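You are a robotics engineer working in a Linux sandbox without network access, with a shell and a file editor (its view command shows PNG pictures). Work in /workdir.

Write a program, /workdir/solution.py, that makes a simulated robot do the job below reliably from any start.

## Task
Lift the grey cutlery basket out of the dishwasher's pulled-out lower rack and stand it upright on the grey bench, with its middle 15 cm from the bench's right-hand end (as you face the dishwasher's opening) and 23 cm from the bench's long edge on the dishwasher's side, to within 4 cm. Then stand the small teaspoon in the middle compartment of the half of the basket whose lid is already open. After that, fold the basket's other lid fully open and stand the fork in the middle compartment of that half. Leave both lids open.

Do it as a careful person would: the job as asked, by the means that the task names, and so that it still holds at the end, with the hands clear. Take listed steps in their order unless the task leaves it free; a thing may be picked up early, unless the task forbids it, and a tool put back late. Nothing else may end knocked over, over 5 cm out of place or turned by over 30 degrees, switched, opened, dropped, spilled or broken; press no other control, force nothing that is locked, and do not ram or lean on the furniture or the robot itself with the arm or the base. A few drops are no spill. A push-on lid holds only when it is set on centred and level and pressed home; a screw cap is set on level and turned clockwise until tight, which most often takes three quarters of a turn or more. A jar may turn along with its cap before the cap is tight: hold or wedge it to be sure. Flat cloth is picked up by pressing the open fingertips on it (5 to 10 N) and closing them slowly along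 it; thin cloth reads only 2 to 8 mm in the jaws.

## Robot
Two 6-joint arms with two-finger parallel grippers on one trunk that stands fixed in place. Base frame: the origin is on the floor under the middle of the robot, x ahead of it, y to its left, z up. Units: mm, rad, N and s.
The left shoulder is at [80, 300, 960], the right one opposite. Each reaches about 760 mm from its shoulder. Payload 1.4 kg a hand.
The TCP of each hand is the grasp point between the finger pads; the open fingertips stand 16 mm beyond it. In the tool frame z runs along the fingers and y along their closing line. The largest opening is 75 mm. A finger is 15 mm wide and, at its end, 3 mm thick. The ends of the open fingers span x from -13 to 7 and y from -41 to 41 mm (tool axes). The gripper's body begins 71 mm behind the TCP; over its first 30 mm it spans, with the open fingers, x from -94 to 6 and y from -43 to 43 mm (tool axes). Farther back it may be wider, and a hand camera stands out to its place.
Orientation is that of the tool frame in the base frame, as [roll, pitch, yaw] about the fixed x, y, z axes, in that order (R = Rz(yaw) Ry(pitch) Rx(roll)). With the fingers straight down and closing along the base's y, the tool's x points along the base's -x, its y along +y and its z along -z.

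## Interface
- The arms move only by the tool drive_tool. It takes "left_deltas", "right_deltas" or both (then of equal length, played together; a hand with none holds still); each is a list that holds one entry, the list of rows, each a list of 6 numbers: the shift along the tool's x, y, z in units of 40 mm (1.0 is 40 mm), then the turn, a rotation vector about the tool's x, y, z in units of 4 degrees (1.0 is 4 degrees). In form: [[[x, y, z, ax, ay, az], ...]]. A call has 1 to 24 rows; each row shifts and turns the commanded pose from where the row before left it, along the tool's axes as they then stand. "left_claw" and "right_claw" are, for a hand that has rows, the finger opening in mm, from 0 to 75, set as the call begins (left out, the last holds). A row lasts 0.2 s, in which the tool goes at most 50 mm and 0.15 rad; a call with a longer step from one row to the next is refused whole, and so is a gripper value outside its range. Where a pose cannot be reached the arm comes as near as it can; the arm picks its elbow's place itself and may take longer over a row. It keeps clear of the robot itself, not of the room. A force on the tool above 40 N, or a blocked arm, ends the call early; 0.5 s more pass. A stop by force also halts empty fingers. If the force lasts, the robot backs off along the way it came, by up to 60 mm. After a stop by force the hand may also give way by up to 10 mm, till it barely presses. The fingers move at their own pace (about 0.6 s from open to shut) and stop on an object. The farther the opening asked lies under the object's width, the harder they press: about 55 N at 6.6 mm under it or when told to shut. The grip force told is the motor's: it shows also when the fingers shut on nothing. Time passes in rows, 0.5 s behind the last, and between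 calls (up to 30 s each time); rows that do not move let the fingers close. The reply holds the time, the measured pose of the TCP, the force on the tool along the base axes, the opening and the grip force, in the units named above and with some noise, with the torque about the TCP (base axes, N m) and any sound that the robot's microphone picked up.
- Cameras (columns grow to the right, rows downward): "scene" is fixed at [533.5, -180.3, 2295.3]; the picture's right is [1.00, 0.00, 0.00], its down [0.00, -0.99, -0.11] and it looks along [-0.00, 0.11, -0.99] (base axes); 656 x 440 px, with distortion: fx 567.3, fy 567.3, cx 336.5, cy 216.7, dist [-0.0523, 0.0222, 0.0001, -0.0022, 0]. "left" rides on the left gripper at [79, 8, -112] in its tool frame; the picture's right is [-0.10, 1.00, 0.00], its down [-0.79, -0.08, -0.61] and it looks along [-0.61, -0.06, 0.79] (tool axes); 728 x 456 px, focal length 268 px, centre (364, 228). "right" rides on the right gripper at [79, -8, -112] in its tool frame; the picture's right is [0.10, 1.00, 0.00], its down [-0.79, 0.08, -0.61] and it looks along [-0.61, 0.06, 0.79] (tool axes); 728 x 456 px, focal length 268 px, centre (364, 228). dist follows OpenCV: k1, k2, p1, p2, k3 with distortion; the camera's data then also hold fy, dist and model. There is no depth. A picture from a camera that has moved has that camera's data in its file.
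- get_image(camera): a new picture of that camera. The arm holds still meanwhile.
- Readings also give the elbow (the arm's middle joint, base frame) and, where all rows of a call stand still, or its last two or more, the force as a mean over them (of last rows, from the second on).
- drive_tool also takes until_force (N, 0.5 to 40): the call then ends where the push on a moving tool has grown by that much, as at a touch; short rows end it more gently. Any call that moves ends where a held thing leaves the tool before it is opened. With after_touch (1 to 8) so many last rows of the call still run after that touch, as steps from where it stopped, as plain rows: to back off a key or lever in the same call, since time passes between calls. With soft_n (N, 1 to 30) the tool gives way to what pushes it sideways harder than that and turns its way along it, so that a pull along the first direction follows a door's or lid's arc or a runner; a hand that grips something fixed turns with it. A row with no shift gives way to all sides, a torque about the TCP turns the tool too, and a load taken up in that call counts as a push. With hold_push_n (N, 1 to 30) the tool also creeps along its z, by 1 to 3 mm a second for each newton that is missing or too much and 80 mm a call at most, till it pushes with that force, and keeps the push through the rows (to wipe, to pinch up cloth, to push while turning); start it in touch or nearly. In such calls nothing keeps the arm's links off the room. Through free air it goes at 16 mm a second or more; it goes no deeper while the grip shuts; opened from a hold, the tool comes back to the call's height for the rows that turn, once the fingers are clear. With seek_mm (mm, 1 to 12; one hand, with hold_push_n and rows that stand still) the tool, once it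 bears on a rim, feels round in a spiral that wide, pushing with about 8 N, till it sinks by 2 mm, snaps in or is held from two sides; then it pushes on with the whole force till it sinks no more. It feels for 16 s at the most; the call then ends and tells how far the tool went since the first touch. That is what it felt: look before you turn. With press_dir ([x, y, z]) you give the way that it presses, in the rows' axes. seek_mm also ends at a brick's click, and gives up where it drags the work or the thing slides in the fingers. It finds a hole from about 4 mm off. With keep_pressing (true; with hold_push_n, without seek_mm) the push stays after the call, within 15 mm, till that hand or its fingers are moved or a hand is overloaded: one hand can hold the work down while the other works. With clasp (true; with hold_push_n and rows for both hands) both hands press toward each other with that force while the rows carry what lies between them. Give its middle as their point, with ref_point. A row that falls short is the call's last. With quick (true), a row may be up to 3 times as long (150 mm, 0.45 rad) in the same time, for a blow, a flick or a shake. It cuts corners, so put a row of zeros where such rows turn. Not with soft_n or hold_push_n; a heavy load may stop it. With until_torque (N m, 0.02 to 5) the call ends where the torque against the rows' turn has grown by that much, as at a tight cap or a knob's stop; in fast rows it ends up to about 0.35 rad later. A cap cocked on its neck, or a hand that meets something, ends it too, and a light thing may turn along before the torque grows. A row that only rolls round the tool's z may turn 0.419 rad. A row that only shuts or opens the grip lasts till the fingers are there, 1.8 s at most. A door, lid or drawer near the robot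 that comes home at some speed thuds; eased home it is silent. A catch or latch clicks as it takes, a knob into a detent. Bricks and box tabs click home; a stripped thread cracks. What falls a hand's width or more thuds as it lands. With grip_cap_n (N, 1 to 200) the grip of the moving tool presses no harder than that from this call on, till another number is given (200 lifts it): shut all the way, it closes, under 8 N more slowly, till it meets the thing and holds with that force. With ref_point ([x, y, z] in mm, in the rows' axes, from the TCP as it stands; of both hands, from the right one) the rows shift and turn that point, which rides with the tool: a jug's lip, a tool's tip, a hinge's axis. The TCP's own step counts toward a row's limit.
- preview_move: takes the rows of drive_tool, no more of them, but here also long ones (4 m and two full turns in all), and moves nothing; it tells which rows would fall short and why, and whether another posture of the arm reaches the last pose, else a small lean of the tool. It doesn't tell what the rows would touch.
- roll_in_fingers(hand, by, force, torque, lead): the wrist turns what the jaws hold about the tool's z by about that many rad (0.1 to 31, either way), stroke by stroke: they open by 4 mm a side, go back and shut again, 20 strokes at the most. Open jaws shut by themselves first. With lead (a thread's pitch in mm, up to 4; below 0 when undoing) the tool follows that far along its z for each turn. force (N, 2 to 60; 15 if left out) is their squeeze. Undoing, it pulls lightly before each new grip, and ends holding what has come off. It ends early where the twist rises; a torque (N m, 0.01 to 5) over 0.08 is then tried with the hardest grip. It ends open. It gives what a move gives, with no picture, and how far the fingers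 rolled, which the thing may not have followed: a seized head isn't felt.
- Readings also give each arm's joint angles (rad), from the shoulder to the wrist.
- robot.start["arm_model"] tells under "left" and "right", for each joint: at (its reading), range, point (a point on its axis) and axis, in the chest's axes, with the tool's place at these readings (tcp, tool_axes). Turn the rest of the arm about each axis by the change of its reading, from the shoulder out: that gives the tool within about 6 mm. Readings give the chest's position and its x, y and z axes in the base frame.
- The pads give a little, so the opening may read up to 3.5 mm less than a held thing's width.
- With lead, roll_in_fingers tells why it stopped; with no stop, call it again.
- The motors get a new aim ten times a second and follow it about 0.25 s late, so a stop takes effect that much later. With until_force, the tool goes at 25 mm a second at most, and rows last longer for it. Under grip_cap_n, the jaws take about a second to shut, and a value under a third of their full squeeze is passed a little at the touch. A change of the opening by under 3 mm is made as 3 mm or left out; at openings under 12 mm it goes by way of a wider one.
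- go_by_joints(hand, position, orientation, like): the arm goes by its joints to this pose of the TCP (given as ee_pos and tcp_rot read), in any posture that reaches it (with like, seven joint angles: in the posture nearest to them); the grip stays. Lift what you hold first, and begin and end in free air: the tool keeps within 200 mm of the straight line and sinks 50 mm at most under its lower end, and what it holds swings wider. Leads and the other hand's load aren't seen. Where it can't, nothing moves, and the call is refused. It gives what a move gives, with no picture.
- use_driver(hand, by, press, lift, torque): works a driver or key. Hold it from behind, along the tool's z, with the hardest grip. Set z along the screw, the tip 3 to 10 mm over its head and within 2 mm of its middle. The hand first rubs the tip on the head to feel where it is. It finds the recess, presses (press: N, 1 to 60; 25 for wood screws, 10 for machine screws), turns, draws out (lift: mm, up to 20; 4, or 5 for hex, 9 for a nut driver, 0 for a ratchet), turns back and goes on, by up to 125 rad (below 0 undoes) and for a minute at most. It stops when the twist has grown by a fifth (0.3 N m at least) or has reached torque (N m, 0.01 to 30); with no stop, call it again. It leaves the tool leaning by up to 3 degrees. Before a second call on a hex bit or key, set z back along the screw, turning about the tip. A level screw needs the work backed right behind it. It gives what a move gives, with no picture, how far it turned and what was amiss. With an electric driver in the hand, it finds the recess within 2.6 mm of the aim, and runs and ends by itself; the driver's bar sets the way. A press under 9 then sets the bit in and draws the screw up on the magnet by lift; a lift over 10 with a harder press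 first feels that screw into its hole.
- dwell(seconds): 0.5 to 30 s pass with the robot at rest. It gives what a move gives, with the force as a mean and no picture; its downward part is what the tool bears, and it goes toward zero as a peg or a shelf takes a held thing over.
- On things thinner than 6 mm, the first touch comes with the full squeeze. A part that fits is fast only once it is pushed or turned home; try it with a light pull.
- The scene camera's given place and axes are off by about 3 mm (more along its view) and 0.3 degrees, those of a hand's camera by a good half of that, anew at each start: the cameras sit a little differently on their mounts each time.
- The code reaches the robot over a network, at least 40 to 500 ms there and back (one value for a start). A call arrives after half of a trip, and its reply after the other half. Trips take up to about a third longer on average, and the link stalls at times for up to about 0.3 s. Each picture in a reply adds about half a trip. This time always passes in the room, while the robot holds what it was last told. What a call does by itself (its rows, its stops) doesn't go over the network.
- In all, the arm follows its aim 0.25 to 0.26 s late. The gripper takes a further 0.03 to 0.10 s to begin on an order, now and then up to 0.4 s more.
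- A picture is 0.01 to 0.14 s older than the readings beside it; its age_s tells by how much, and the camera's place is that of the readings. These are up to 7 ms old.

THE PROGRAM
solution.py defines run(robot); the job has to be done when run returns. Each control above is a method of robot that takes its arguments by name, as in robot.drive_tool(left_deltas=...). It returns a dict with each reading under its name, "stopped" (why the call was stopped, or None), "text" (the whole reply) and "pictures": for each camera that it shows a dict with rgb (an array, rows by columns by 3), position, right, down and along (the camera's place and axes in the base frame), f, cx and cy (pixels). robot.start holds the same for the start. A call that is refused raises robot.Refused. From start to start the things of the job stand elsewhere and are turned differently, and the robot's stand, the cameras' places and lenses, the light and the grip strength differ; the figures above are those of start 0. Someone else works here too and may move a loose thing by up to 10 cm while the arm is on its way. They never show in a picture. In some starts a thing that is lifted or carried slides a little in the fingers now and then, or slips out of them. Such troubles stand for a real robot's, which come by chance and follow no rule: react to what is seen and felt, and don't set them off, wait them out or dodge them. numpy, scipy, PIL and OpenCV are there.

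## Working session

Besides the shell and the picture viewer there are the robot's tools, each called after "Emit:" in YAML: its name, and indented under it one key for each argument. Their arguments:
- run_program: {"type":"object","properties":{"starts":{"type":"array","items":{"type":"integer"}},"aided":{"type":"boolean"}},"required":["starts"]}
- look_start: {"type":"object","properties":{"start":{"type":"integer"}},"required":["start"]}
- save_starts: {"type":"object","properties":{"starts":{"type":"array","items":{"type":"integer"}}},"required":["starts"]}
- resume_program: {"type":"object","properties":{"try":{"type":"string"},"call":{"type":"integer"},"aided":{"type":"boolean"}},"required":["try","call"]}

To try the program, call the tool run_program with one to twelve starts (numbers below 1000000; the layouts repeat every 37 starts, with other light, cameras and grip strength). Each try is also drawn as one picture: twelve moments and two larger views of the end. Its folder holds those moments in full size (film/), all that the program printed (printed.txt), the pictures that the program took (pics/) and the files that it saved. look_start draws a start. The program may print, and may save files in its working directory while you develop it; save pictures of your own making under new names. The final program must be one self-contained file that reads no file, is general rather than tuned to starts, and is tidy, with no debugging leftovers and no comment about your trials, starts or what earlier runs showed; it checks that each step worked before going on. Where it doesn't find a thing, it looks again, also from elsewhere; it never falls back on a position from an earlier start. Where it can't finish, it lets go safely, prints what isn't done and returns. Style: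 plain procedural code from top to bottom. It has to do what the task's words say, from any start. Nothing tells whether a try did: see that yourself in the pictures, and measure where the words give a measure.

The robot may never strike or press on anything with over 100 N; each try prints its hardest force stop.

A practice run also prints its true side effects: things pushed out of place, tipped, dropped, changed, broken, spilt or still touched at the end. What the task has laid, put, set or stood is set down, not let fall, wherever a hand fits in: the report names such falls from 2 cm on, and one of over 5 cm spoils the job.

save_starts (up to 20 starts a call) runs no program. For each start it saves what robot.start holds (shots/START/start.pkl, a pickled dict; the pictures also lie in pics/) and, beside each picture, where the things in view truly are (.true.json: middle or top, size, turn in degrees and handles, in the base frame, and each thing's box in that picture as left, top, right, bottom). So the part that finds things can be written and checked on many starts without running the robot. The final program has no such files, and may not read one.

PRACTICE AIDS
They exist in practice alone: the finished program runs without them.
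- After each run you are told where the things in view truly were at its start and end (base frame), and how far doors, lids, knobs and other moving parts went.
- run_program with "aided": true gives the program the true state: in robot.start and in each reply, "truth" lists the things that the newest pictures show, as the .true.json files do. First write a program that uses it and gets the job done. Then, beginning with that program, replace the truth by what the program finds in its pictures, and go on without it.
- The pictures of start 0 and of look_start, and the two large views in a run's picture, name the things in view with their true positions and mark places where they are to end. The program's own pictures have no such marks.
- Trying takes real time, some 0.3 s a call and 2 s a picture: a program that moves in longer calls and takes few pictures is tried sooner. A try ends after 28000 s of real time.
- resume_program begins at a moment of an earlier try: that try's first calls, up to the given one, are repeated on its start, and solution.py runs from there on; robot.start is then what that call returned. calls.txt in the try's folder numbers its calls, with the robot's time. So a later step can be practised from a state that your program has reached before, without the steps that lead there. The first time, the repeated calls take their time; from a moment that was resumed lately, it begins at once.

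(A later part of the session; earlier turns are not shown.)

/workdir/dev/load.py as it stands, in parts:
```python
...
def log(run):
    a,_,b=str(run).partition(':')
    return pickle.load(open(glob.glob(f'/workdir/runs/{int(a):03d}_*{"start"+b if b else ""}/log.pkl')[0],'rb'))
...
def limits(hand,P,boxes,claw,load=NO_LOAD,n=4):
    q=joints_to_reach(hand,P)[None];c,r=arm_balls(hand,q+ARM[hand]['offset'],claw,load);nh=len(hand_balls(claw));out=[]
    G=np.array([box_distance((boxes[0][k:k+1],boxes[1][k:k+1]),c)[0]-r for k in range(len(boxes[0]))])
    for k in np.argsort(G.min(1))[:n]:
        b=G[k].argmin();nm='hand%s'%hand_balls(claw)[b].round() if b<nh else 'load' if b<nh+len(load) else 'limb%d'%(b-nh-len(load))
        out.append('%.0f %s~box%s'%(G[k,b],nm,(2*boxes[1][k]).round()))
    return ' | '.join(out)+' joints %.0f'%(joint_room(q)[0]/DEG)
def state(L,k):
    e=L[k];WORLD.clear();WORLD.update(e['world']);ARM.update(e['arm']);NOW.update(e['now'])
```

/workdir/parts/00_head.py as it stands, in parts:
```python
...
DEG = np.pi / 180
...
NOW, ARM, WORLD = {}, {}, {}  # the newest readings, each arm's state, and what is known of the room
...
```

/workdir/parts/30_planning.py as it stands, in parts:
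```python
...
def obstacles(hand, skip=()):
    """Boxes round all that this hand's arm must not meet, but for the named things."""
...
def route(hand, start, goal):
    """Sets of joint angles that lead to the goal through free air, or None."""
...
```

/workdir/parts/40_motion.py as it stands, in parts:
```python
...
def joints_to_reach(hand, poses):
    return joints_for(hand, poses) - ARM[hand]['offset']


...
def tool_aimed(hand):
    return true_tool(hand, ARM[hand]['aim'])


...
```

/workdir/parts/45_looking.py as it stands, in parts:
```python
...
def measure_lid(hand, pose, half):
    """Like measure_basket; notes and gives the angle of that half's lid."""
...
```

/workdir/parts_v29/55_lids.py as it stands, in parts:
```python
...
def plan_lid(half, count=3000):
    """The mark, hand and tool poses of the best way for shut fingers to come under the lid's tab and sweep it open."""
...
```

View /workdir/view/a.png

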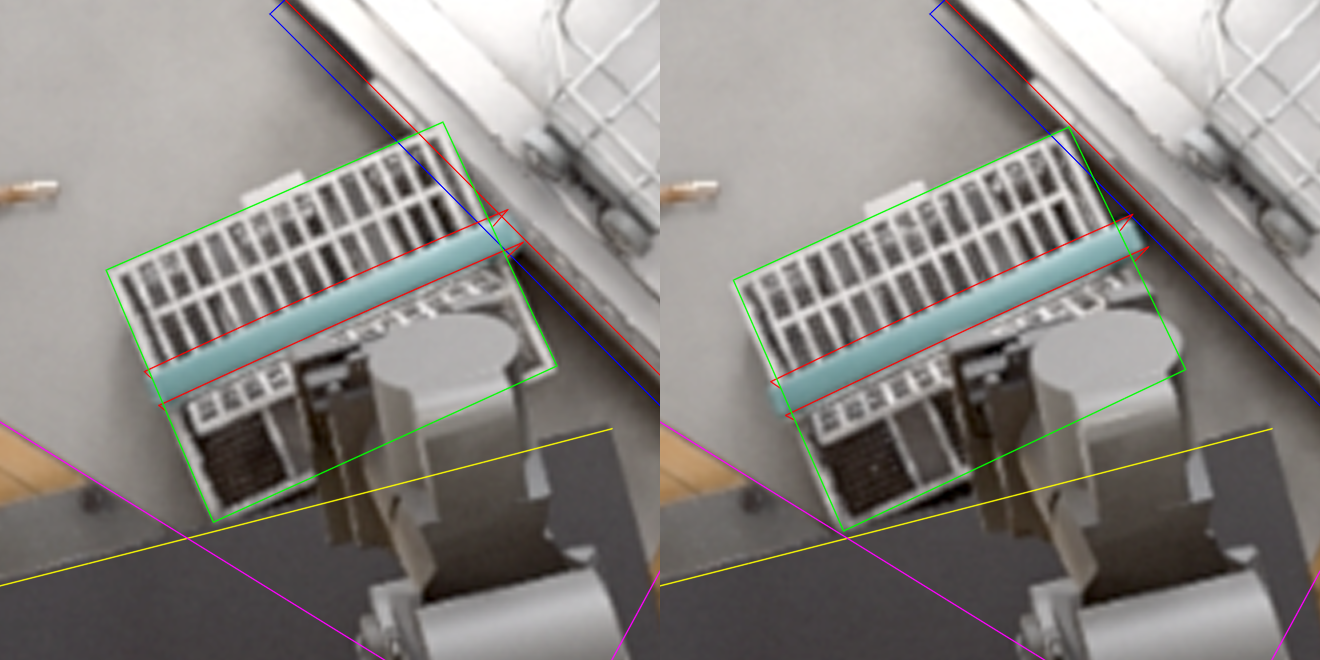

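```bash
cd /workdir; for s in 133 134 96 59; do echo == $s; grep -vE "^[0-9]+ (foot|carried|hop|at bar|righted|let go)" runs/040_start$s/printed.txt | sed 's/np.float64//g; s/array//g' | cut -c1-190 | awk '/^Traceback/{exit} {print}' | awk '!/^find/ || c++<5' | head -75; done
```

```text
== 133
find teaspoon [554.3 -63.4 710. ] [('teaspoon', (0.57), ([573., -61.])), ('teaspoon', (0.12), ([ 396., -110.]))]
find fork [363.9 -83.8 710. ] [('fork', (0.37), ([382., -89.]))]
basket off by [ 129.1 -388.4  127.2]
stand [ 254.9 -299.3  710. ] 10.099999999999996 worth -5.8822479248046875 -5.8822479248046875 5
carry right [-32.7 -46.7   0. ] -1.0 6.0 [ 429.9 -203.3  710. ] 94.99999999999999 18.3779954491098
room for teaspoon 36.0 36.0 39.006966
room for fork 36.0 36.0 -20.135986
early relay fork 24.600502014160156 left [380.4 -26.5 710. ] 44.999999999999986 [-0.4  0.  -0.9] 0.0
fork seen [365.9 -88.1 707.4] 130.78183970785562
fork tracked [369.  -92.5 709.4] 133.26468722842915 0.13345908758995034
30 touch l t 77.9 p [ 401.2 -125.4  724.6] err [0.5 0.8 5.1] [-0.3  0.   0.2] F [-4.7, 5.4, 5.2] open 49.9
sits [-49.5  -0.4  15.6] [-46.3   0.   16.1] 9.4
in hand 0.39 [12.3 -0.9 -0.4] [-0.1  0.  -0.5]
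basket seen [15.8 10.7  1.3] [ 65.8 -16.8  24. ]
lid 1 1.0 0.7648292
60 lifted r t 125.3 p [ 365.9 -691.  1226.9] err [  2.8  -4.8 -25. ] [ 4.1  1.6 -0.4] F [-2.9, 7.0, -7.7] open 13.0
held miss [-4.6  5.6  0. ] -1.0039756640381086
held miss [0.1 0.2 0. ] 0.11414862836523784
Setback: the right arm falls short
   at call 68 t 142.0 ['place_basket', 'set_basket_down', 'glide', 'drive']
basket off by [ 134.4 -382.4  127.1]
stand [ 246.9 -287.3  710. ] 0.09999999999999377 worth 1.038434222174426 3.69122314453125 2
carry right [-28.5 -49.4   0. ] -1.0 8.0 [ 429.9 -203.3  710. ] 94.99999999999999 11.920110149663554
room for teaspoon 36.0 36.0 39.006966
room for fork 36.0 36.0 34.600502
basket seen [20.4 13.2 -1.6] [ 81.2 -38.5  24. ]
lid 1 0.25 0.76796246
114 lifted r t 230.6 p [ 365.5 -677.5 1233.7] err [ -7.9   0.8 -15.2] [ 2.6  0.7 -0.4] F [-0.4, 2.8, -6.6] open 13.0
held miss [-7.3  3.3  0. ] -0.8169653800199724
held miss [0.5 0.  0. ] 0.002730327834776502
128 touch r t 253.7 p [ 442.2 -229.6  934.3] err [9.1 3.4 7.1] [-6.4  3.7  0.4] F [-3.6, -1.6, 2.8] open 13.0
basket off by [175.   52.7  -0. ]
shift 25 25 14.073540031063274 right [  0.  35. 203.] [ 0.  0. -1.] room 3.69122314453125
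basket seen [12.5  0.2 -6. ] [ 78.4 -31.9  23. ]
145 holds r t 283.4 p [ 378.1 -269.2  925.3] err [1.1 0.8 2.3] [ 0.  -0.5  0. ] F [0.7, 0.2, 3.2] open 18.7
161 touch r t 307.2 p [ 261.  -249.1  922. ] err [1.6 0.  4.1] [-0.  -0.3 -0.5] F [2.1, 0.4, 5.1] open 18.7
basket off by [27.5 18.7  0.1]
basket off by [27.5 19.   0.1]
basket seen [ 11.7   4.2 -10.9] [ 74.6 -87.7  24. ]
lid -1 88.0 0.6038975
basket off by [27.4 21.6  0.1]
teaspoon options 3r56/-48 [-255.2]
relay teaspoon 23.55819417365111 right [ 518.3 -228.   710. ] -70.0 [-0.6  0.  -0.8] 0.0
teaspoon seen [572.6 -53.7 716. ] 177.15944360096375
Setback: the right arm has not come where it was sent
   at call 176 t 337.6 ['stand_piece', 'pick_up', 'travel']
basket off by [27.6 18.6  0.1]
teaspoon options -1r56/-48 [-255.2]
relay teaspoon 23.69971999809269 right [ 518.3 -228.   710. ] -70.0 [-0.6  0.  -0.8] 0.0
teaspoon seen [571.9 -54.8 715.4] 177.65526852357465
teaspoon tracked [574.4 -53.6 715.6] 177.19878840248623 0.5072860912509898
198 touch r t 374.1 p [589.1 -54.1 733.5] err [ 1.1  0.2 20.4] [-0.4  0.5  0.4] F [-8.3, -3.9, 8.6] open 49.4
sits [-22.9  -5.6  17.7] [-13.6   0.   15.5] 6.2
in hand 0.42 [8.9 3.1 0. ] [ 0.5 -0.  -0.8]
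basket off by [27.5 18.9  0.1]
teaspoon options -1r56/-48 [30.]
teaspoon seen [ 520.9 -233.6  715.8] -67.75202304524849
teaspoon tracked [ 521.7 -234.1  716. ] -68.04056972486704 0.43788260670606216
240 touch r t 433.3 p [ 505.3 -179.9  733.7] err [ 4.   3.7 12.8] [ 0.4 -0.9  0.4] F [-5.2, -3.5, 4.2] open 50.2
sits [-56.5   5.7  17.4] [-54.5   0.   18.9] 7.3
in hand 0.64 [ 0.1 -1.5 -0.3] [ 0.7  0.1 -0.2]
basket seen [ 9.7  1.4 -1.1] [ 81.6 -55.8  23. ]
in hand 0.26 [-2.8  0.8  0.3] [-0.2 -0.1  0.5]
basket seen [  5.    9.1 -15.5] [ 90.8 -33.3  19. ]
standing -1.812744140625 [-49.  -35.5 137. ] 0
standing 6.437591552734375 [-55.3  24.  142.5] 1
basket seen [ 3.3  1.2 -7.3] [ 93.8 -12.5  17. ]
271 touch [-46.6 -15.1   6.7] 39 r t 473.2 p [ 219.4 -259.6  823.2] err [0. 0. 0.] [0. 0. 0.] F [-0.3, -1.3, 3.5] open 7.5
basket off by [32.2 28.3  0.1]
shift 1 1 19.232755033907157 right [  0.  35. 203.] [ 0.  0. -1.] room 3.69122314453125
basket seen [ 22.5   5.7 -17.4] [  68.5 -155.8   21. ]
287 holds r t 502.2 p [ 279.9 -241.9  914.3] err [-2.1  1.6  2.6] [ 0.1  0.3 -0.5] F [0.6, 0.8, 1.5] open 18.7
296 touch r t 512.1 p [ 269.5 -247.9  913.4] err [0.2 1.7 6.8] [0.4 0.1 0.5] F [0.9, 1.5, 5.9] open 18.7
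basket off by [35.5 22.2  0.1]
shift 1 1 18.907275890653555 right [  0.  35. 203.] [ 0.  0. -1.] room 3.69122314453125
== 134
find teaspoon [ 547.6 -155.2  710. ] [('teaspoon', (0.46), ([ 544., -148.])), ('teaspoon', (0.2), ([412., -10.]))]
find fork [ 547.1 -155.4  710. ] [('teaspoon', (0.46), ([ 543., -150.])), ('fork', (0.24), ([419.,   8.]))]
find fork [419.4   8.4 718.5] [('fork', (0.35), ([420.,  12.])), ('fork', (0.21), ([ 549., -150.]))]
basket off by [ 126.1 -387.9  127.1]
stand [ 261.5 -286.7  710. ] 10.099999999999996 worth -0.269256591796875 -0.269256591796875 3
carry right [-28.5 -49.4   0. ] -1.0 6.0 [ 468.9 -174.4  710. ] 94.99999999999999 17.969802167137118
room for teaspoon 36.0 36.0 -23.376587
early relay teaspoon 18.563262939453125 right [ 645.6 -280.5  710. ] -165.00000000000003 [-0.7  0.  -0.7] 0.0
teaspoon seen [ 541.8 -154.3  715.4] -123.40109787042952
teaspoon tracked [ 544.5 -162.   713.3] -123.5552246482122 0.3824531763379803
34 touch r t 98.8 p [ 562.4 -132.4  723.9] err [-1.4  0.3  6.1] [-0.1  0.4 -0.2] F [-6.9, -1.3, 5.3] open 50.0
sits [-37.7   5.9  11.6] [-35.1   0.   14.6] 6.6
Setback: the right hand does not hold the teaspoon: it is 0.0 mm open
   at call 37 t 103.9 ['place_basket', 'make_room', 'pick_up', 'sight_held_piece', 'check_grip']
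While coming free: the right arm was stopped in row 1 (right hand): the held thing left the tool; the commanded pose is now the measured one
basket off by [ 126.2 -387.9  127.1]
stand [ 261.5 -286.7  710. ] 10.099999999999996 worth -0.269256591796875 -0.269256591796875 3
carry right [-32.7 -46.7   0. ] -1.0 3.0 [ 497.1 -202.7  710. ] 94.99999999999999 18.25244613270355
room for fork 36.0 36.0 47.886826
basket seen [-6.  -1.8  0.2] [ 73.4 -28.9  24. ]
lid 1 1.0 0.7513008
55 lifted r t 145.8 p [ 352.8 -704.4 1225.4] err [  3.1  -6.9 -25.2] [ 3.8  1.5 -0.4] F [-0.5, 2.9, -5.7] open 12.9
held miss [ 5.6 -4.7 -0. ] -1.7416931232118598
held miss [ 0.7 -3.  -0. ] -0.31963586888615353
75 touch r t 178.2 p [ 484.2 -201.2  928.1] err [-1.5  1.6  8.7] [ 1.1 -1.8 -0.7] F [-2.1, -1.8, 5.9] open 12.9
basket off by [250.7 108.2   0.1]
shift 19 19 27.39527733499605 right [  0.  35. 203.] [-0.  -0.2 -1. ] room -0.269256591796875
basket seen [-0.6 -6.8 12.4] [  78.  -108.2   23. ]
88 holds r t 206.6 p [ 444.1 -209.8  938.9] err [ 0.1  2.1 -1.6] [-0.1 -0.5 -0.1] F [-3.6, -1.5, -0.3] open 18.5
102 touch r t 228.7 p [ 245.8 -240.2  972.8] err [-8.  13.3 21.2] [4.  0.6 0.9] F [-4.3, 7.2, 22.7] open 18.5
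basket off by [17.  39.4  0.1]
shift 1 1 29.999999999999996 right [  0. -35. 203.] [ 0.  0. -1.] room -0.269256591796875
Setback: the right arm falls short
   at call 108 t 241.4 ['place_basket', 'shift_basket', 'measure_basket', 'look_from', 'travel', 'drive']
basket off by [18.8 34.5  0.1]
shift 1 1 29.999999999999996 right [  0. -35. 203.] [ 0.  0. -1.] room -0.269256591796875
basket seen [  2.  -14.1  47.1] [ 56.9 -98.2  19. ]
116 holds r t 256.7 p [ 270.5 -317.1  976.3] err [ 4.6  0.1 -0.2] [-0.1 -1.  -1.3] F [2.4, -1.1, 0.9] open 18.9
129 touch r t 272.1 p [ 263.2 -325.9  990.4] err [-6.   6.5 15.2] [ 1.5 -0.3 -0.2] F [0.0, 0.5, 7.9] open 18.9
basket off by [30.1 57.7 -0.1]
shift 2 2 29.999999999999996 right [  0. -35. 203.] [ 0.  0. -1.] room -0.269256591796875
basket seen None [ 9.4 -6.8  6. ]
Setback: the right hand does not see the basket where it was
   at call 137 t 284.0 ['place_basket', 'shift_basket', 'measure_basket', 'confirm_basket']
basket off by [30.4 57.1 -0.1]
shift 2 2 29.999999999999996 right [  0.  35. 203.] [ 0.  0. -1.] room -0.269256591796875
basket seen None [13.7 -2.   6. ]
Setback: the right hand does not see the basket where it was
   at call 142 t 289.6 ['place_basket', 'shift_basket', 'measure_basket', 'confirm_basket']
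basket off by [30.3 57.5 -0.1]
shift 2 2 24.86969785011497 right [  0. -35. 203.] [-0.  -0.3 -0.9] room -0.269256591796875
basket seen None [10.4 -0.2  5. ]
Setback: the right hand does not see the basket where it was
   at call 147 t 296.9 ['place_basket', 'shift_basket', 'measure_basket', 'confirm_basket']
basket off by [29.9 57.6 -0.1]
shift 2 2 29.999999999999996 right [  0.  35. 203.] [ 0.  0. -1.] room -0.269256591796875
basket seen None [11.8  3.3  6. ]
Setback: the right hand does not see the basket where it was
   at call 152 t 303.9 ['place_basket', 'shift_basket', 'measure_basket', 'confirm_basket']
basket off by [30.4 57.3 -0.1]
shift 2 2 27.39527733499605 right [  0.  35. 203.] [-0.  -0.2 -1. ] room -0.269256591796875
basket seen None [10.8 -3.4  7. ]
Setback: the right hand does not see the basket where it was
   at call 157 t 310.3 ['place_basket', 'shift_basket', 'measure_basket', 'confirm_basket']
== 96
find teaspoon [561.3 -62.  710. ] [('teaspoon', (0.48), ([573., -59.])), ('teaspoon', (0.09), ([ 434., -134.]))]
find fork [374.1 -79.2 710. ] [('fork', (0.37), ([376., -84.]))]
basket off by [ 128.3 -384.   127. ]
stand [ 261.3 -287.9  710. ] 10.199999999999989 worth 0.3333587646484375 0.3333587646484375 3
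carry right [-32.7 -46.7   0. ] -1.0 6.0 [ 439.9 -203.2  710. ] 95.19999999999999 18.2057542381723
room for teaspoon 36.0 36.0 40.930656
room for fork 36.0 36.0 -24.400208
early relay fork 24.600494384765625 left [389.8 -26.5 710. ] 45.2 [-0.4  0.  -0.9] 0.0
fork seen [366.8 -79.9 715.6] 131.2949846932788
fork tracked [368.7 -84.7 716.6] 133.62300316262113 0.11568910621102238
35 touch l t 86.7 p [ 402.1 -119.3  728.7] err [ 1.4 -1.   6. ] [-0.2 -0.1 -0.5] F [-1.3, 0.2, 3.0] open 49.9
sits [-47.9   0.2  12. ] [-46.3   0.   16.1] 9.0
in hand 0.29 [ 9.  -1.3 -0.6] [ 0.3  0.1 -0.6]
basket seen [5.7 8.1 1.3] [ 59.6 -16.8  24. ]
lid 1 1.0 0.7650636
66 lifted r t 138.1 p [ 365.9 -690.  1225.7] err [  3.3  -5.  -25.9] [ 3.6  2.  -0.6] F [0.1, 2.2, -5.0] open 13.1
held miss [ 1.4 -4.6 -0. ] -1.0837399563510484
Setback: the right arm falls short
   at call 72 t 154.2 ['place_basket', 'set_basket_down', 'glide', 'drive']
basket off by [ 137.3 -395.4  127.1]
stand [ 249.3 -283.9  710. ] 0.19999999999998755 worth 1.038434222174426 5.8808441162109375 2
carry right [-28.5 -49.4   0. ] -1.0 3.0 [ 439.9 -203.2  710. ] 95.19999999999999 12.539034343271382
room for teaspoon 36.0 36.0 40.930656
room for fork 36.0 36.0 34.600494
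basket seen [12.  12.6 -0.8] [ 82.7 -52.7  24. ]
lid 1 1.0 0.7901857
116 lifted r t 244.8 p [ 374.7 -694.5 1224.8] err [ -3.5  -2.4 -24.7] [ 4.   1.7 -0.6] F [-0.4, 2.6, -5.3] open 13.1
held miss [-1.4  1.3  0. ] -0.027960495041934916
held miss [ 0.8 -0.6 -0. ] -0.10189174865176233
131 touch r t 271.0 p [ 442.2 -207.7  935.6] err [7.1 4.3 7.4] [-4.7  3.  -0.2] F [-2.9, -1.2, 3.6] open 13.1
basket off by [162.9  91.8   0. ]
shift 23 23 13.67541578283068 right [  0. -35. 203.] [-0.  -0.2 -1. ] room 5.8808441162109375
basket seen [ 5.4  6.4 -4.7] [ 96.5 -44.5  24. ]
146 holds r t 300.0 p [ 433.1 -206.5  924.6] err [ 0.6 -0.7  1.1] [-0.6 -0.3 -0.2] F [0.5, 0.2, 1.8] open 18.6
165 touch r t 327.5 p [ 255.8 -299.9  919.9] err [1.1 6.9 9.4] [2.2 0.1 0. ] F [2.1, -0.4, 10.5] open 18.6
basket off by [16.5 35.2  0.1]
shift 1 1 18.92028029822877 right [  0.  35. 203.] [ 0.   0.2 -1. ] room 5.8808441162109375
basket seen [ 4.6 -0.1 -6.4] [ 77.4 -79.6  24. ]
178 holds r t 352.0 p [ 255.6 -244.5  921.2] err [-0.6  1.1 -0.7] [-0.1  0.4 -0.3] F [1.6, 0.5, 1.5] open 18.6
188 touch r t 363.6 p [ 254.6 -254.8  920.8] err [ 0.9 -0.   8. ] [0.1 0.2 0.1] F [1.5, -0.2, 7.0] open 18.6
basket off by [16.3 23.2  0.1]
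basket off by [16.5 24.1  0.1]
basket seen [  5.6   1.7 -11.1] [  64.9 -108.8   21. ]
lid -1 88.75 0.62063116
basket off by [16.5 23.6  0.1]
teaspoon options 3r56/-48 [-255.2]
relay teaspoon 18.945595918593423 right [ 517.9 -238.2  710. ] -69.79999999999998 [-0.6  0.  -0.8] 0.0
teaspoon seen [575.1 -40.4 714.2] 168.86225916830568
Setback: the right arm has not come where it was sent
   at call 203 t 398.4 ['stand_piece', 'pick_up', 'travel']
basket off by [16.5 23.5  0.1]
teaspoon options 3r56/-48 [-255.2]
relay teaspoon 16.68813677143271 right [ 517.9 -238.2  710. ] -69.79999999999998 [-0.6  0.  -0.8] 0.0
teaspoon seen [572.5 -42.7 711.5] 169.55224599446782
teaspoon tracked [580.2 -42.1 714.1] 169.03711713737317 0.31064035590063516
230 touch r t 444.3 p [594.1 -44.2 734.7] err [ 0.6  0.5 19. ] [-0.2 -0.2 -0. ] F [-8.4, -4.0, 6.2] open 49.6
sits [-18.8  -6.6  20.6] [-13.6   0.   15.5] 5.8
in hand 0.33 [7.8 3.4 0.3] [ 0.9 -0.3  0.9]
Setback: the right hand does not hold the teaspoon: it is 1.3 mm open
   at call 238 t 459.7 ['stand_piece', 'lay_down', 'check_grip']
find teaspoon [566.5 -64.4 710. ] [('teaspoon', (0.45), ([576., -57.])), ('fork', (0.13), ([467.,  40.]))]
basket off by [16.4 23.8  0.1]
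teaspoon options 3r56/-48 [-255.2]
relay teaspoon 19.231292724609375 right [ 528.5 -248.8  710. ] -74.80000000000003 [-0.7  0.  -0.7] 0.0
teaspoon seen [580.7 -55.6 714.8] -176.30963097335095
teaspoon tracked [583.9 -58.1 715.2] -177.3474510566527 0.3121513672925724
280 touch r t 548.4 p [620.2 -55.6 732.7] err [ 1.3  0.9 20.9] [0.1 0.1 0.1] F [-13.4, -5.3, 10.9] open 49.6
sits [-45.3  -4.   17.7] [-35.1   0.   14.6] 7.4
in hand 0.26 [4.7 2.5 1. ] [-1.3 -0.2 -0.4]
Setback: the right hand does not hold the teaspoon: it is 0.6 mm open
   at call 289 t 563.8 ['stand_piece', 'lay_down', 'check_grip']
While coming free: the right arm was stopped in row 10 (right hand): the held thing left the tool; the commanded pose is now the measured one
find teaspoon [392.1 -29.6 710. ] [('fork', (0.34), ([387., -35.])), ('teaspoon', (0.12), ([354.,  -3.])), ('teaspoon', (0.1), ([445.,  36.]))]
find teaspoon [354.   -2.6 703.2] [('fork', (0.23), ([387., -32.]))]
Setback: the teaspoon is not to be seen on the bench
== 59
find teaspoon [565.6 -61.9 710. ] [('teaspoon', (0.53), ([575., -61.])), ('teaspoon', (0.11), ([ 425., -127.])), ('teaspoon', (0.1), ([568., -22.]))]
find fork [377.4 -82.  710. ] [('teaspoon', (0.28), ([376., -84.])), ('teaspoon', (0.17), ([569., -57.])), ('fork', (0.1), ([ 436., -153.]))]
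find fork [569.5 -57.4 706.3] [('teaspoon', (0.41), ([557., -63.])), ('fork', (0.12), ([464.,   6.])), ('fork', (0.12), ([444., -19.]))]
find fork [463.7   5.9 704.1] [('teaspoon', (0.49), ([555., -66.])), ('fork', (0.23), ([369., -89.])), ('fork', (0.1), ([431., -29.]))]
find fork [ 271.9 -421.   710. ] [('teaspoon', (0.08), ([ 176., -432.]))]
basket off by [ 127.1 -387.4  127.1]
stand [ 266.4 -286.1  710. ] 10.199999999999989 worth 2.3294727217766336 2.3294727217766336 3
carry right [-32.7 -46.7   0. ] -1.0 6.0 [ 445.1 -201.3  710. ] 95.19999999999999 17.274568191651884
room for teaspoon 36.0 36.0 37.811882
basket seen [ 0.8 11.7  4.2] [ 50.3 -39.6  24. ]
lid 1 0.25 0.8407508
59 lifted r t 192.7 p [ 363.4 -687.8 1233.1] err [  1.9  -4.5 -21.6] [ 3.9  1.6 -0.1] F [-0.8, 4.2, -5.9] open 12.9
held miss [0.4 5.7 0. ] -0.682825444298791
held miss [1.7 0.1 0. ] 0.07871430308099593
76 touch r t 217.8 p [ 436.5 -228.5  931.8] err [-2.7 -2.7  4.5] [ 0.2 -0.7 -0.6] F [-2.7, -0.2, 3.0] open 12.9
basket off by [203.  100.5   0. ]
shift 18 18 17.552020567137394 right [  0. -35. 203.] [-0.  -0.3 -0.9] room 4.433990478515625
basket seen [ 2.   3.3 -0.4] [82.3  5.4 24. ]
93 holds r t 249.9 p [ 472.  -203.1  930.3] err [-0.1  0.5  3.6] [ 0.1 -0.5 -0.2] F [-1.9, 0.0, 1.1] open 18.6
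107 touch r t 268.6 p [ 275.1 -309.3  920.5] err [ 2.  -0.2  6.9] [-0.1 -0.4 -0.2] F [2.2, 0.8, 6.6] open 18.6
basket off by [31.6 22.9  0.1]
shift 1 1 22.20409836324323 right [  0. -35. 203.] [-0.  -0.2 -1. ] room 4.433990478515625
basket seen [  0.3   1.9 -14.6] [ 70.2 -83.   20. ]
Setback: the right hand does not hold the basket: it is 27.4 mm open
   at call 120 t 288.8 ['place_basket', 'shift_basket', 'take_hold', 'check_grip']
basket off by [35.5 22.7  0.1]
shift 1 1 21.990521173986643 right [  0. -35. 203.] [-0.  -0.2 -1. ] room 4.433990478515625
Setback: the right arm falls short
   at call 125 t 301.1 ['place_basket', 'shift_basket', 'measure_basket', 'look_from', 'travel', 'drive']
basket off by [35.4 22.6  0.1]
shift 1 1 21.99052117398682 right [  0. -35. 203.] [-0.  -0.2 -1. ] room 4.433990478515625
basket seen [-2.5  4.  -7.3] [ 78.5 -58.6  24. ]
134 holds r t 315.0 p [ 278.6 -312.   922. ] err [ 0.5 -1.4  1. ] [-0.1 -0.2 -0.3] F [-0.7, -0.7, 0.9] open 18.6
143 touch r t 324.3 p [ 272.  -312.8  928. ] err [ 2.8 -1.9  8.1] [-1.1 -1.1 -0. ] F [1.8, 1.4, 7.7] open 18.6
basket off by [24.8 35.9  0. ]
shift 1 1 19.16268119279786 right [  0. -35. 203.] [-0.  -0.2 -1. ] room 4.433990478515625
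basket seen [-1.   5.3 -8.6] [ 85.4 -39.1  24. ]
155 holds r t 343.7 p [ 268.9 -297.4  919.7] err [-0.1 -1.4  0. ] [-0.   0.   0.2] F [0.1, 1.0, 1.5] open 18.6
164 touch r t 353.2 p [ 270.9 -309.2  919.9] err [0.3 0.4 5.2] [ 0.  -0.1  0.2] F [-0.1, -0.3, 3.5] open 18.6
basket off by [26.4 23.1  0.1]
shift 1 1 21.956675594585217 right [  0. -35. 203.] [-0.  -0.2 -1. ] room 4.433990478515625
basket seen [-2.2  3.8 -7.8] [ 82.1 -62.8  24. ]
176 holds r t 372.0 p [ 270.5 -311.2  920.8] err [ 0.9 -0.9  0.3] [-0.  -0.2  0.2] F [-1.3, 1.4, 1.2] open 18.6
181 touch r t 377.9 p [ 272.8 -313.7  938.6] err [ 3.5 -2.6  7.1] [-1.2 -1.   1. ] F [3.7, -3.6, 5.4] open 18.6
basket off by [42.6 31.   0. ]
shift 3 3 17.053117551285027 right [  0. -35. 203.] [ 0.  0. -1.] room 4.433990478515625
basket seen [ -0.2   5.7 -12. ] [ 76.9 -61.4  24. ]
194 holds r t 398.5 p [ 278.  -310.   917.1] err [-2.7 -0.5  0.1] [ 0.1  0.5 -0.5] F [0.1, 0.7, 2.2] open 18.6
204 touch r t 409.6 p [ 274.6 -318.   916.6] err [ 1.6 -0.2  8.5] [-0.1 -0.5  0.4] F [2.4, 1.6, 6.1] open 18.6
basket off by [28.8 22.9  0.1]
shift 1 1 21.817411925773655 right [  0. -35. 203.] [-0.  -0.2 -1. ] room 4.433990478515625
basket seen [ -0.    4.7 -12.1] [ 69.8 -52.7  24. ]
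Setback: the right hand does not hold the basket: it is 27.4 mm open
   at call 217 t 429.6 ['place_basket', 'shift_basket', 'take_hold', 'check_grip']
basket off by [31.9 23.3  0.1]
shift 1 1 19.172512631107406 right [  0. -35. 203.] [-0.  -0.2 -1. ] room 4.433990478515625
basket seen [ -0.3   3.6 -10.9] [ 79.2 -46.4  23. ]
Setback: the right hand does not hold the basket: it is 28.1 mm open
   at call 228 t 447.3 ['place_basket', 'shift_basket', 'take_hold', 'check_grip']
Setback: the right arm was stopped in row 17 (right hand): the held thing left the tool; the commanded pose is now the measured one
   at call 231 t 455.5 ['place_basket', 'find_basket', 'look_from_above', 'park', 'travel', 'drive']
Setback: the right arm has not come where it was sent
   at call 235 t 462.2 ['place_basket', 'find_basket', 'look_from_above', 'park', 'travel']
basket off by [ 62.5 249.6  -0. ]
shift 18 18 17.19934872375398 right [  0. -35. 203.] [-0.  -0.3 -0.9] room -78.96572936349509
basket seen None [2.9 2.  2. ]
Setback: the right hand does not see the basket where it was
   at call 240 t 468.2 ['place_basket', 'shift_basket', 'measure_basket', 'confirm_basket']
basket off by [ 57.4 249.   -0. ]
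shift 18 18 21.68726723915407 right [  0. -35. 203.] [-0.  -0.2 -1. ] room -82.78115029591166
basket seen None [8.7 4.8 1. ]
Setback: the right hand does not see the basket where it was
   at call 245 t 478.6 ['place_basket', 'shift_basket', 'measure_basket', 'confirm_basket']
basket off by [ 62.1 250.2  -0. ]
shift 18 18 21.758314055144332 right [  0. -35. 203.] [-0.  -0.2 -1. ] room -79.29525261684117
```

```bash
cd /workdir; cat > dev/t122.py <<'E'
from load import *
from collections import defaultdict
for run in sys.argv[1:]:
    st,L=log(run);t=0;by=defaultdict(float);rows=0;pics=0
    for e in L:
        r=e['reply'];tt=r.get('t')
        if e['call']=='get_image': pics+=1
        if tt is None: continue
        n=max([len(v[0]) for k,v in e['args'].items() if k.endswith('deltas')] or [0]);rows+=n
        gap=tt-t-(0.2*n+0.5 if n else 0);t=tt
        if gap>1.5: by['/'.join(e['where'][-4:-1])]+=gap
    print(run,'t',t,'calls',len(L),'pics',pics,'rows',rows,'gaps %.0f'%sum(by.values()),sorted([(round(v),k) for k,v in by.items()])[::-1][:8])
E
export OMP_NUM_THREADS=1 OPENBLAS_NUM_THREADS=1; python3 dev/t122.py 40:1168 40:1045 40:1186 29:44 29:47; ls -la --time-style=full-iso runs/040_*/log.pkl runs/029_*/log.pkl | awk '{print $7,$9}' | sort
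```

```text
40:1168 t 413.8 calls 210 pics 41 rows 1033 gaps 58 [(16, 'stand_piece/pick_up/set_claw'), (15, 'find_piece/look_from/travel'), (11, 'stand_piece/pick_up/travel'), (9, 'measure_basket/look_from/travel'), (7, 'look_from_above/park/travel')]
40:1045 t 507.3 calls 270 pics 49 rows 1434 gaps 52 [(14, 'stand_piece/pick_up/set_claw'), (14, 'find_piece/look_from/travel'), (11, 'stand_piece/pick_up/travel'), (8, 'measure_basket/look_from/travel'), (6, 'look_from_above/park/travel')]
40:1186 t 665.5 calls 309 pics 50 rows 1430 gaps 124 [(34, 'stand_piece/pick_up/set_claw'), (23, 'stand_piece/pick_up/travel'), (21, 'find_piece/look_from/travel'), (19, 'measure_basket/look_from/travel'), (15, 'look_from_above/park/travel'), (3, 'put_in_basket/poise_piece/travel'), (3, 'attempt/open_lid/set_claw'), (2, 'stand_piece/pick_up/glide')]
29:44 t 394.8 calls 217 pics 41 rows 1025 gaps 48 [(15, 'find_piece/look_from/travel'), (13, 'stand_piece/pick_up/set_claw'), (9, 'stand_piece/pick_up/travel'), (7, 'look_from_above/park/travel'), (5, 'measure_basket/look_from/travel')]
29:47 t 491.0 calls 263 pics 45 rows 1127 gaps 67 [(21, 'stand_piece/pick_up/set_claw'), (16, 'find_piece/look_from/travel'), (14, 'stand_piece/pick_up/travel'), (8, 'look_from_above/park/travel'), (7, 'measure_basket/look_from/travel')]
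06:16:12.888868569 runs/029_start46/log.pkl
06:27:57.608898293 runs/029_start44/log.pkl
06:30:32.828904840 runs/029_start41/log.pkl
06:30:46.300905408 runs/029_start40/log.pkl
06:30:57.780905892 runs/029_start47/log.pkl
06:31:54.552908287 runs/029_start38/log.pkl
06:32:30.324909796 runs/029_start50/log.pkl
06:34:34.544915035 runs/029_start48/log.pkl
06:38:52.004925894 runs/029_start39/log.pkl
06:39:11.100926700 runs/029_start43/log.pkl
06:59:49.340978926 runs/029_start59/log.pkl
07:10:15.957005356 runs/029_start97/log.pkl
09:28:54.229356207 runs/040_start1168/log.pkl
09:29:08.053356790 runs/040_start134/log.pkl
09:30:50.233361100 runs/040_start1045/log.pkl
09:35:18.465372413 runs/040_start1186/log.pkl
09:35:46.513373596 runs/040_start1156/log.pkl
09:40:02.017384373 runs/040_start59/log.pkl
09:43:48.325393918 runs/040_start133/log.pkl
09:49:25.133408124 runs/040_start46/log.pkl
10:05:27.761448726 runs/040_start97/log.pkl
10:09:02.369457778 runs/040_start1078/log.pkl
10:13:41.169469538 runs/040_start96/log.pkl
10:23:33.857494536 runs/040_start60/log.pkl
```

```bash
cd /workdir; grep -n -B3 -A2 "no free way" runs/040_start133/printed.txt runs/040_start97/printed.txt | cut -c1-200 | head -60; cat > dev/t123.py <<'E'
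from load import *
st,L=log(sys.argv[1]);k=int(sys.argv[2]);state(L,k-1)
import types
def travel(hand,goal,within=3,claw=None):
    q=joints_to_reach(hand,goal);b=obstacles(hand)
    print(hand,'from',ARM[hand]['aim']/DEG,'to',q/DEG,goal[:3,3],goal[:3,2]*100,'claw',ARM[hand]['claw'])
    print(' start',limits(hand,tool_aimed(hand),b,ARM[hand]['claw']));print(' goal',limits(hand,goal,b,ARM[hand]['claw']))
    t=time.time();r=route(hand,ARM[hand]['aim'],q);print(None if r is None else np.array(r)/DEG,time.time()-t)
    raise SystemExit
mark,hand,way=plan_lid(1);print(mark,hand,way[0][:3,3],way[0][:3,2],joints_to_reach(hand,way[-1])/DEG,WORLD['basket'][:3,3])
measure_lid(hand,way[-1],1)
E
export OMP_NUM_THREADS=1 OPENBLAS_NUM_THREADS=1;
```

```text
runs/040_start133/printed.txt-132-390 carried r t 655.5 p [ 262.4 -254.7  964.6] err [2.3 0.4 0.7] [-0.   0.   0.2] F [2.9, 1.5, -1.4] open 18.7
runs/040_start133/printed.txt-133-396 touch r t 661.5 p [ 262.  -254.9  920. ] err [1.9 0.2 6.1] [ 0.1 -0.2  0.4] F [1.5, 0.2, 3.8] open 18.7
runs/040_start133/printed.txt-134-basket off by [26.7 17.9  0.1]
runs/040_start133/printed.txt:135:Setback: the left arm finds no free way
runs/040_start133/printed.txt-136-   at call 401 t 669.7 ['open_lid', 'measure_lid', 'measure_basket', 'look_from', 'travel']
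runs/040_start133/printed.txt-137-basket off by [26.7 17.8  0.1]
runs/040_start133/printed.txt:138:Setback: the left arm finds no free way
runs/040_start133/printed.txt-139-   at call 402 t 669.7 ['open_lid', 'measure_lid', 'measure_basket', 'look_from', 'travel']
runs/040_start133/printed.txt-140-basket off by [26.9 17.3  0.1]
runs/040_start133/printed.txt:141:Setback: the left arm finds no free way
runs/040_start133/printed.txt-142-   at call 403 t 669.7 ['open_lid', 'measure_lid', 'measure_basket', 'look_from', 'travel']
runs/040_start133/printed.txt-143-basket off by [26.8 17.8  0.1]
runs/040_start133/printed.txt:144:Setback: the left arm finds no free way
runs/040_start133/printed.txt-145-   at call 404 t 669.7 ['open_lid', 'measure_lid', 'measure_basket', 'look_from', 'travel']
runs/040_start133/printed.txt-146-basket off by [26.9 17.7  0.1]
runs/040_start133/printed.txt:147:Setback: the left arm finds no free way
runs/040_start133/printed.txt-148-   at call 405 t 669.7 ['open_lid', 'measure_lid', 'measure_basket', 'look_from', 'travel']
runs/040_start133/printed.txt-149-Traceback (most recent call last):
--
runs/040_start133/printed.txt-173-    travel(hand, poses[likely[np.argmin(cost[likely] + np.maximum(35 - room, 0) / 6 + 100 * (room < 15))]], within=None)
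runs/040_start133/printed.txt-174-    ~~~~~~^^^^^^^^^^^^^^^^^^^^^^^^^^^^^^^^^^^^^^^^^^^^^^^^^^^^^^^^^^^^^^^^^^^^^^^^^^^^^^^^^^^^^^^^^^^^^^^^^^^^^^^^^^^^^^
runs/040_start133/printed.txt-175-  File "solution.py", line 833, in travel
runs/040_start133/printed.txt:176:    raise Setback('the %s arm finds no free way' % hand)
runs/040_start133/printed.txt:177:<run_path>.Setback: the left arm finds no free way
runs/040_start133/printed.txt-178-
--
runs/040_start97/printed.txt-146-419 foot [-54.9 -13.3  40.8] r t 1015.1 p [ 201.6 -272.8  870.7] err [ 0.5 -0.2  0.7] [-0.1 -0.5 -0.1] F [-2.1, 0.7, 1.3] open 1.8
runs/040_start97/printed.txt-147-421 touch [-53.5 -13.   39.7] 44 r t 1017.0 p [ 202.8 -272.3  869.5] err [0. 0. 0.] [0. 0. 0.] F [-0.5, -1.3, 1.8] open 1.6
runs/040_start97/printed.txt-148-basket off by [26.  21.7  0.2]
runs/040_start97/printed.txt:149:Setback: the left arm finds no free way
runs/040_start97/printed.txt-150-   at call 426 t 1025.4 ['open_lid', 'measure_lid', 'measure_basket', 'look_from', 'travel']
runs/040_start97/printed.txt-151-basket off by [25.8 21.9  0.1]
--
runs/040_start97/printed.txt-154-Setback: the lid is not to be seen clearly
runs/040_start97/printed.txt-155-   at call 430 t 1034.7 ['open_lid', 'measure_lid']
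runs/040_start97/printed.txt-156-basket off by [26.  21.6  0.1]
runs/040_start97/printed.txt:157:Setback: the left arm finds no free way
runs/040_start97/printed.txt-158-   at call 433 t 1043.1 ['open_lid', 'measure_lid', 'measure_basket', 'look_from', 'travel']
runs/040_start97/printed.txt-159-basket off by [26.  21.6  0.1]
runs/040_start97/printed.txt:160:Setback: the left arm finds no free way
runs/040_start97/printed.txt-161-   at call 434 t 1043.1 ['open_lid', 'measure_lid', 'measure_basket', 'look_from', 'travel']
runs/040_start97/printed.txt-162-basket off by [25.8 22.3  0.1]
--
runs/040_start97/printed.txt-192-540 foot [50.8  0.2 24.9] l t 1232.3 p [ 320.5 -241.4  901. ] err [ 0.3 -0.7  0.5] [ 0.  -0.   0.1] F [-3.3, 3.4, 2.5] open 9.5
runs/040_start97/printed.txt-193-550 touch [52.6 -7.7 -1.5] 26 l t 1241.6 p [ 321.3 -244.   873.6] err [ 1.1 -3.3 13.1] [-1.8 -0.9 -0.4] F [-0.6, 1.4, 3.7] open 9.5
runs/040_start97/printed.txt-194-basket off by [25.9 20.7  0.1]
runs/040_start97/printed.txt:195:Setback: the left arm finds no free way
runs/040_start97/printed.txt-196-   at call 556 t 1254.7 ['check_the_end', 'open_lid', 'measure_lid', 'measure_basket', 'look_from', 'travel']
runs/040_start97/printed.txt-197-basket off by [26.  21.   0.1]
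```

```bash
cd /workdir; export OMP_NUM_THREADS=1 OPENBLAS_NUM_THREADS=1; python3 dev/t123.py 40:133 401;python3 dev/t123.py 40:133 402;  python3 dev/t123.py 40:97 426
```

```text
-105.8003179508603 left [ 385.9 -274.   803. ] [-0.7 -0.8 -0. ] [ 49.7  65.6  72.1 -43.1   6.6 -91.6] [ 260.1 -284.3  700.7]
-107.46482008599138 left [ 374.1 -277.7  814. ] [-0.4 -0.9 -0. ] [  53.5   60.8   87.8  -58.4   25.3 -116.8] [ 251.5 -291.4  710.1]
9.026602278657858 left [ 381.9 -255.9  814.4] [-0.6 -0.8 -0.1] [ 50.   60.6  63.6 -10.5  15.2 -41. ] [ 259.5 -287.   710.4]Traceback (most recent call last):
  File "/workdir/dev/t123.py", line 11, in <module>
    measure_lid(hand,way[-1],1)
    ~~~~~~~~~~~^^^^^^^^^^^^^^^^
  File "/workdir/parts/45_looking.py", line 154, in measure_lid
    cam = measure_basket(hand, pose, half)
  File "/workdir/parts/45_looking.py", line 147, in measure_basket
    cam = look_from(hand, apply(WORLD['basket'], eye), apply(WORLD['basket'], points), joints_to_reach(hand, pose))
  File "/workdir/parts/45_looking.py", line 51, in look_from
    travel(hand, poses[likely[np.argmin(cost[likely] + np.maximum(35 - room, 0) / 6 + 100 * (room < 15))]], within=None)
    ~~~~~~^^^^^^^^^^^^^^^^^^^^^^^^^^^^^^^^^^^^^^^^^^^^^^^^^^^^^^^^^^^^^^^^^^^^^^^^^^^^^^^^^^^^^^^^^^^^^^^^^^^^^^^^^^^^^^
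  File "/workdir/parts/40_motion.py", line 91, in travel
    raise Setback('the %s arm finds no free way' % hand)
load.Setback: the left arm finds no free way
Traceback (most recent call last):
  File "/workdir/dev/t123.py", line 11, in <module>
    measure_lid(hand,way[-1],1)
    ~~~~~~~~~~~^^^^^^^^^^^^^^^^
  File "/workdir/parts/45_looking.py", line 154, in measure_lid
    cam = measure_basket(hand, pose, half)
  File "/workdir/parts/45_looking.py", line 147, in measure_basket
    cam = look_from(hand, apply(WORLD['basket'], eye), apply(WORLD['basket'], points), joints_to_reach(hand, pose))
  File "/workdir/parts/45_looking.py", line 51, in look_from
    travel(hand, poses[likely[np.argmin(cost[likely] + np.maximum(35 - room, 0) / 6 + 100 * (room < 15))]], within=None)
    ~~~~~~^^^^^^^^^^^^^^^^^^^^^^^^^^^^^^^^^^^^^^^^^^^^^^^^^^^^^^^^^^^^^^^^^^^^^^^^^^^^^^^^^^^^^^^^^^^^^^^^^^^^^^^^^^^^^^
  File "/workdir/parts/40_motion.py", line 91, in travel
    raise Setback('the %s arm finds no free way' % hand)
load.Setback: the left arm finds no free way
Traceback (most recent call last):
  File "/workdir/dev/t123.py", line 11, in <module>
    measure_lid(hand,way[-1],1)
    ~~~~~~~~~~~^^^^^^^^^^^^^^^^
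  File "/workdir/parts/45_looking.py", line 154, in measure_lid
    cam = measure_basket(hand, pose, half)
  File "/workdir/parts/45_looking.py", line 147, in measure_basket
    cam = look_from(hand, apply(WORLD['basket'], eye), apply(WORLD['basket'], points), joints_to_reach(hand, pose))
  File "/workdir/parts/45_looking.py", line 51, in look_from
    travel(hand, poses[likely[np.argmin(cost[likely] + np.maximum(35 - room, 0) / 6 + 100 * (room < 15))]], within=None)
    ~~~~~~^^^^^^^^^^^^^^^^^^^^^^^^^^^^^^^^^^^^^^^^^^^^^^^^^^^^^^^^^^^^^^^^^^^^^^^^^^^^^^^^^^^^^^^^^^^^^^^^^^^^^^^^^^^^^^
  File "/workdir/parts/40_motion.py", line 91, in travel
    raise Setback('the %s arm finds no free way' % hand)
load.Setback: the left arm finds no free way
```

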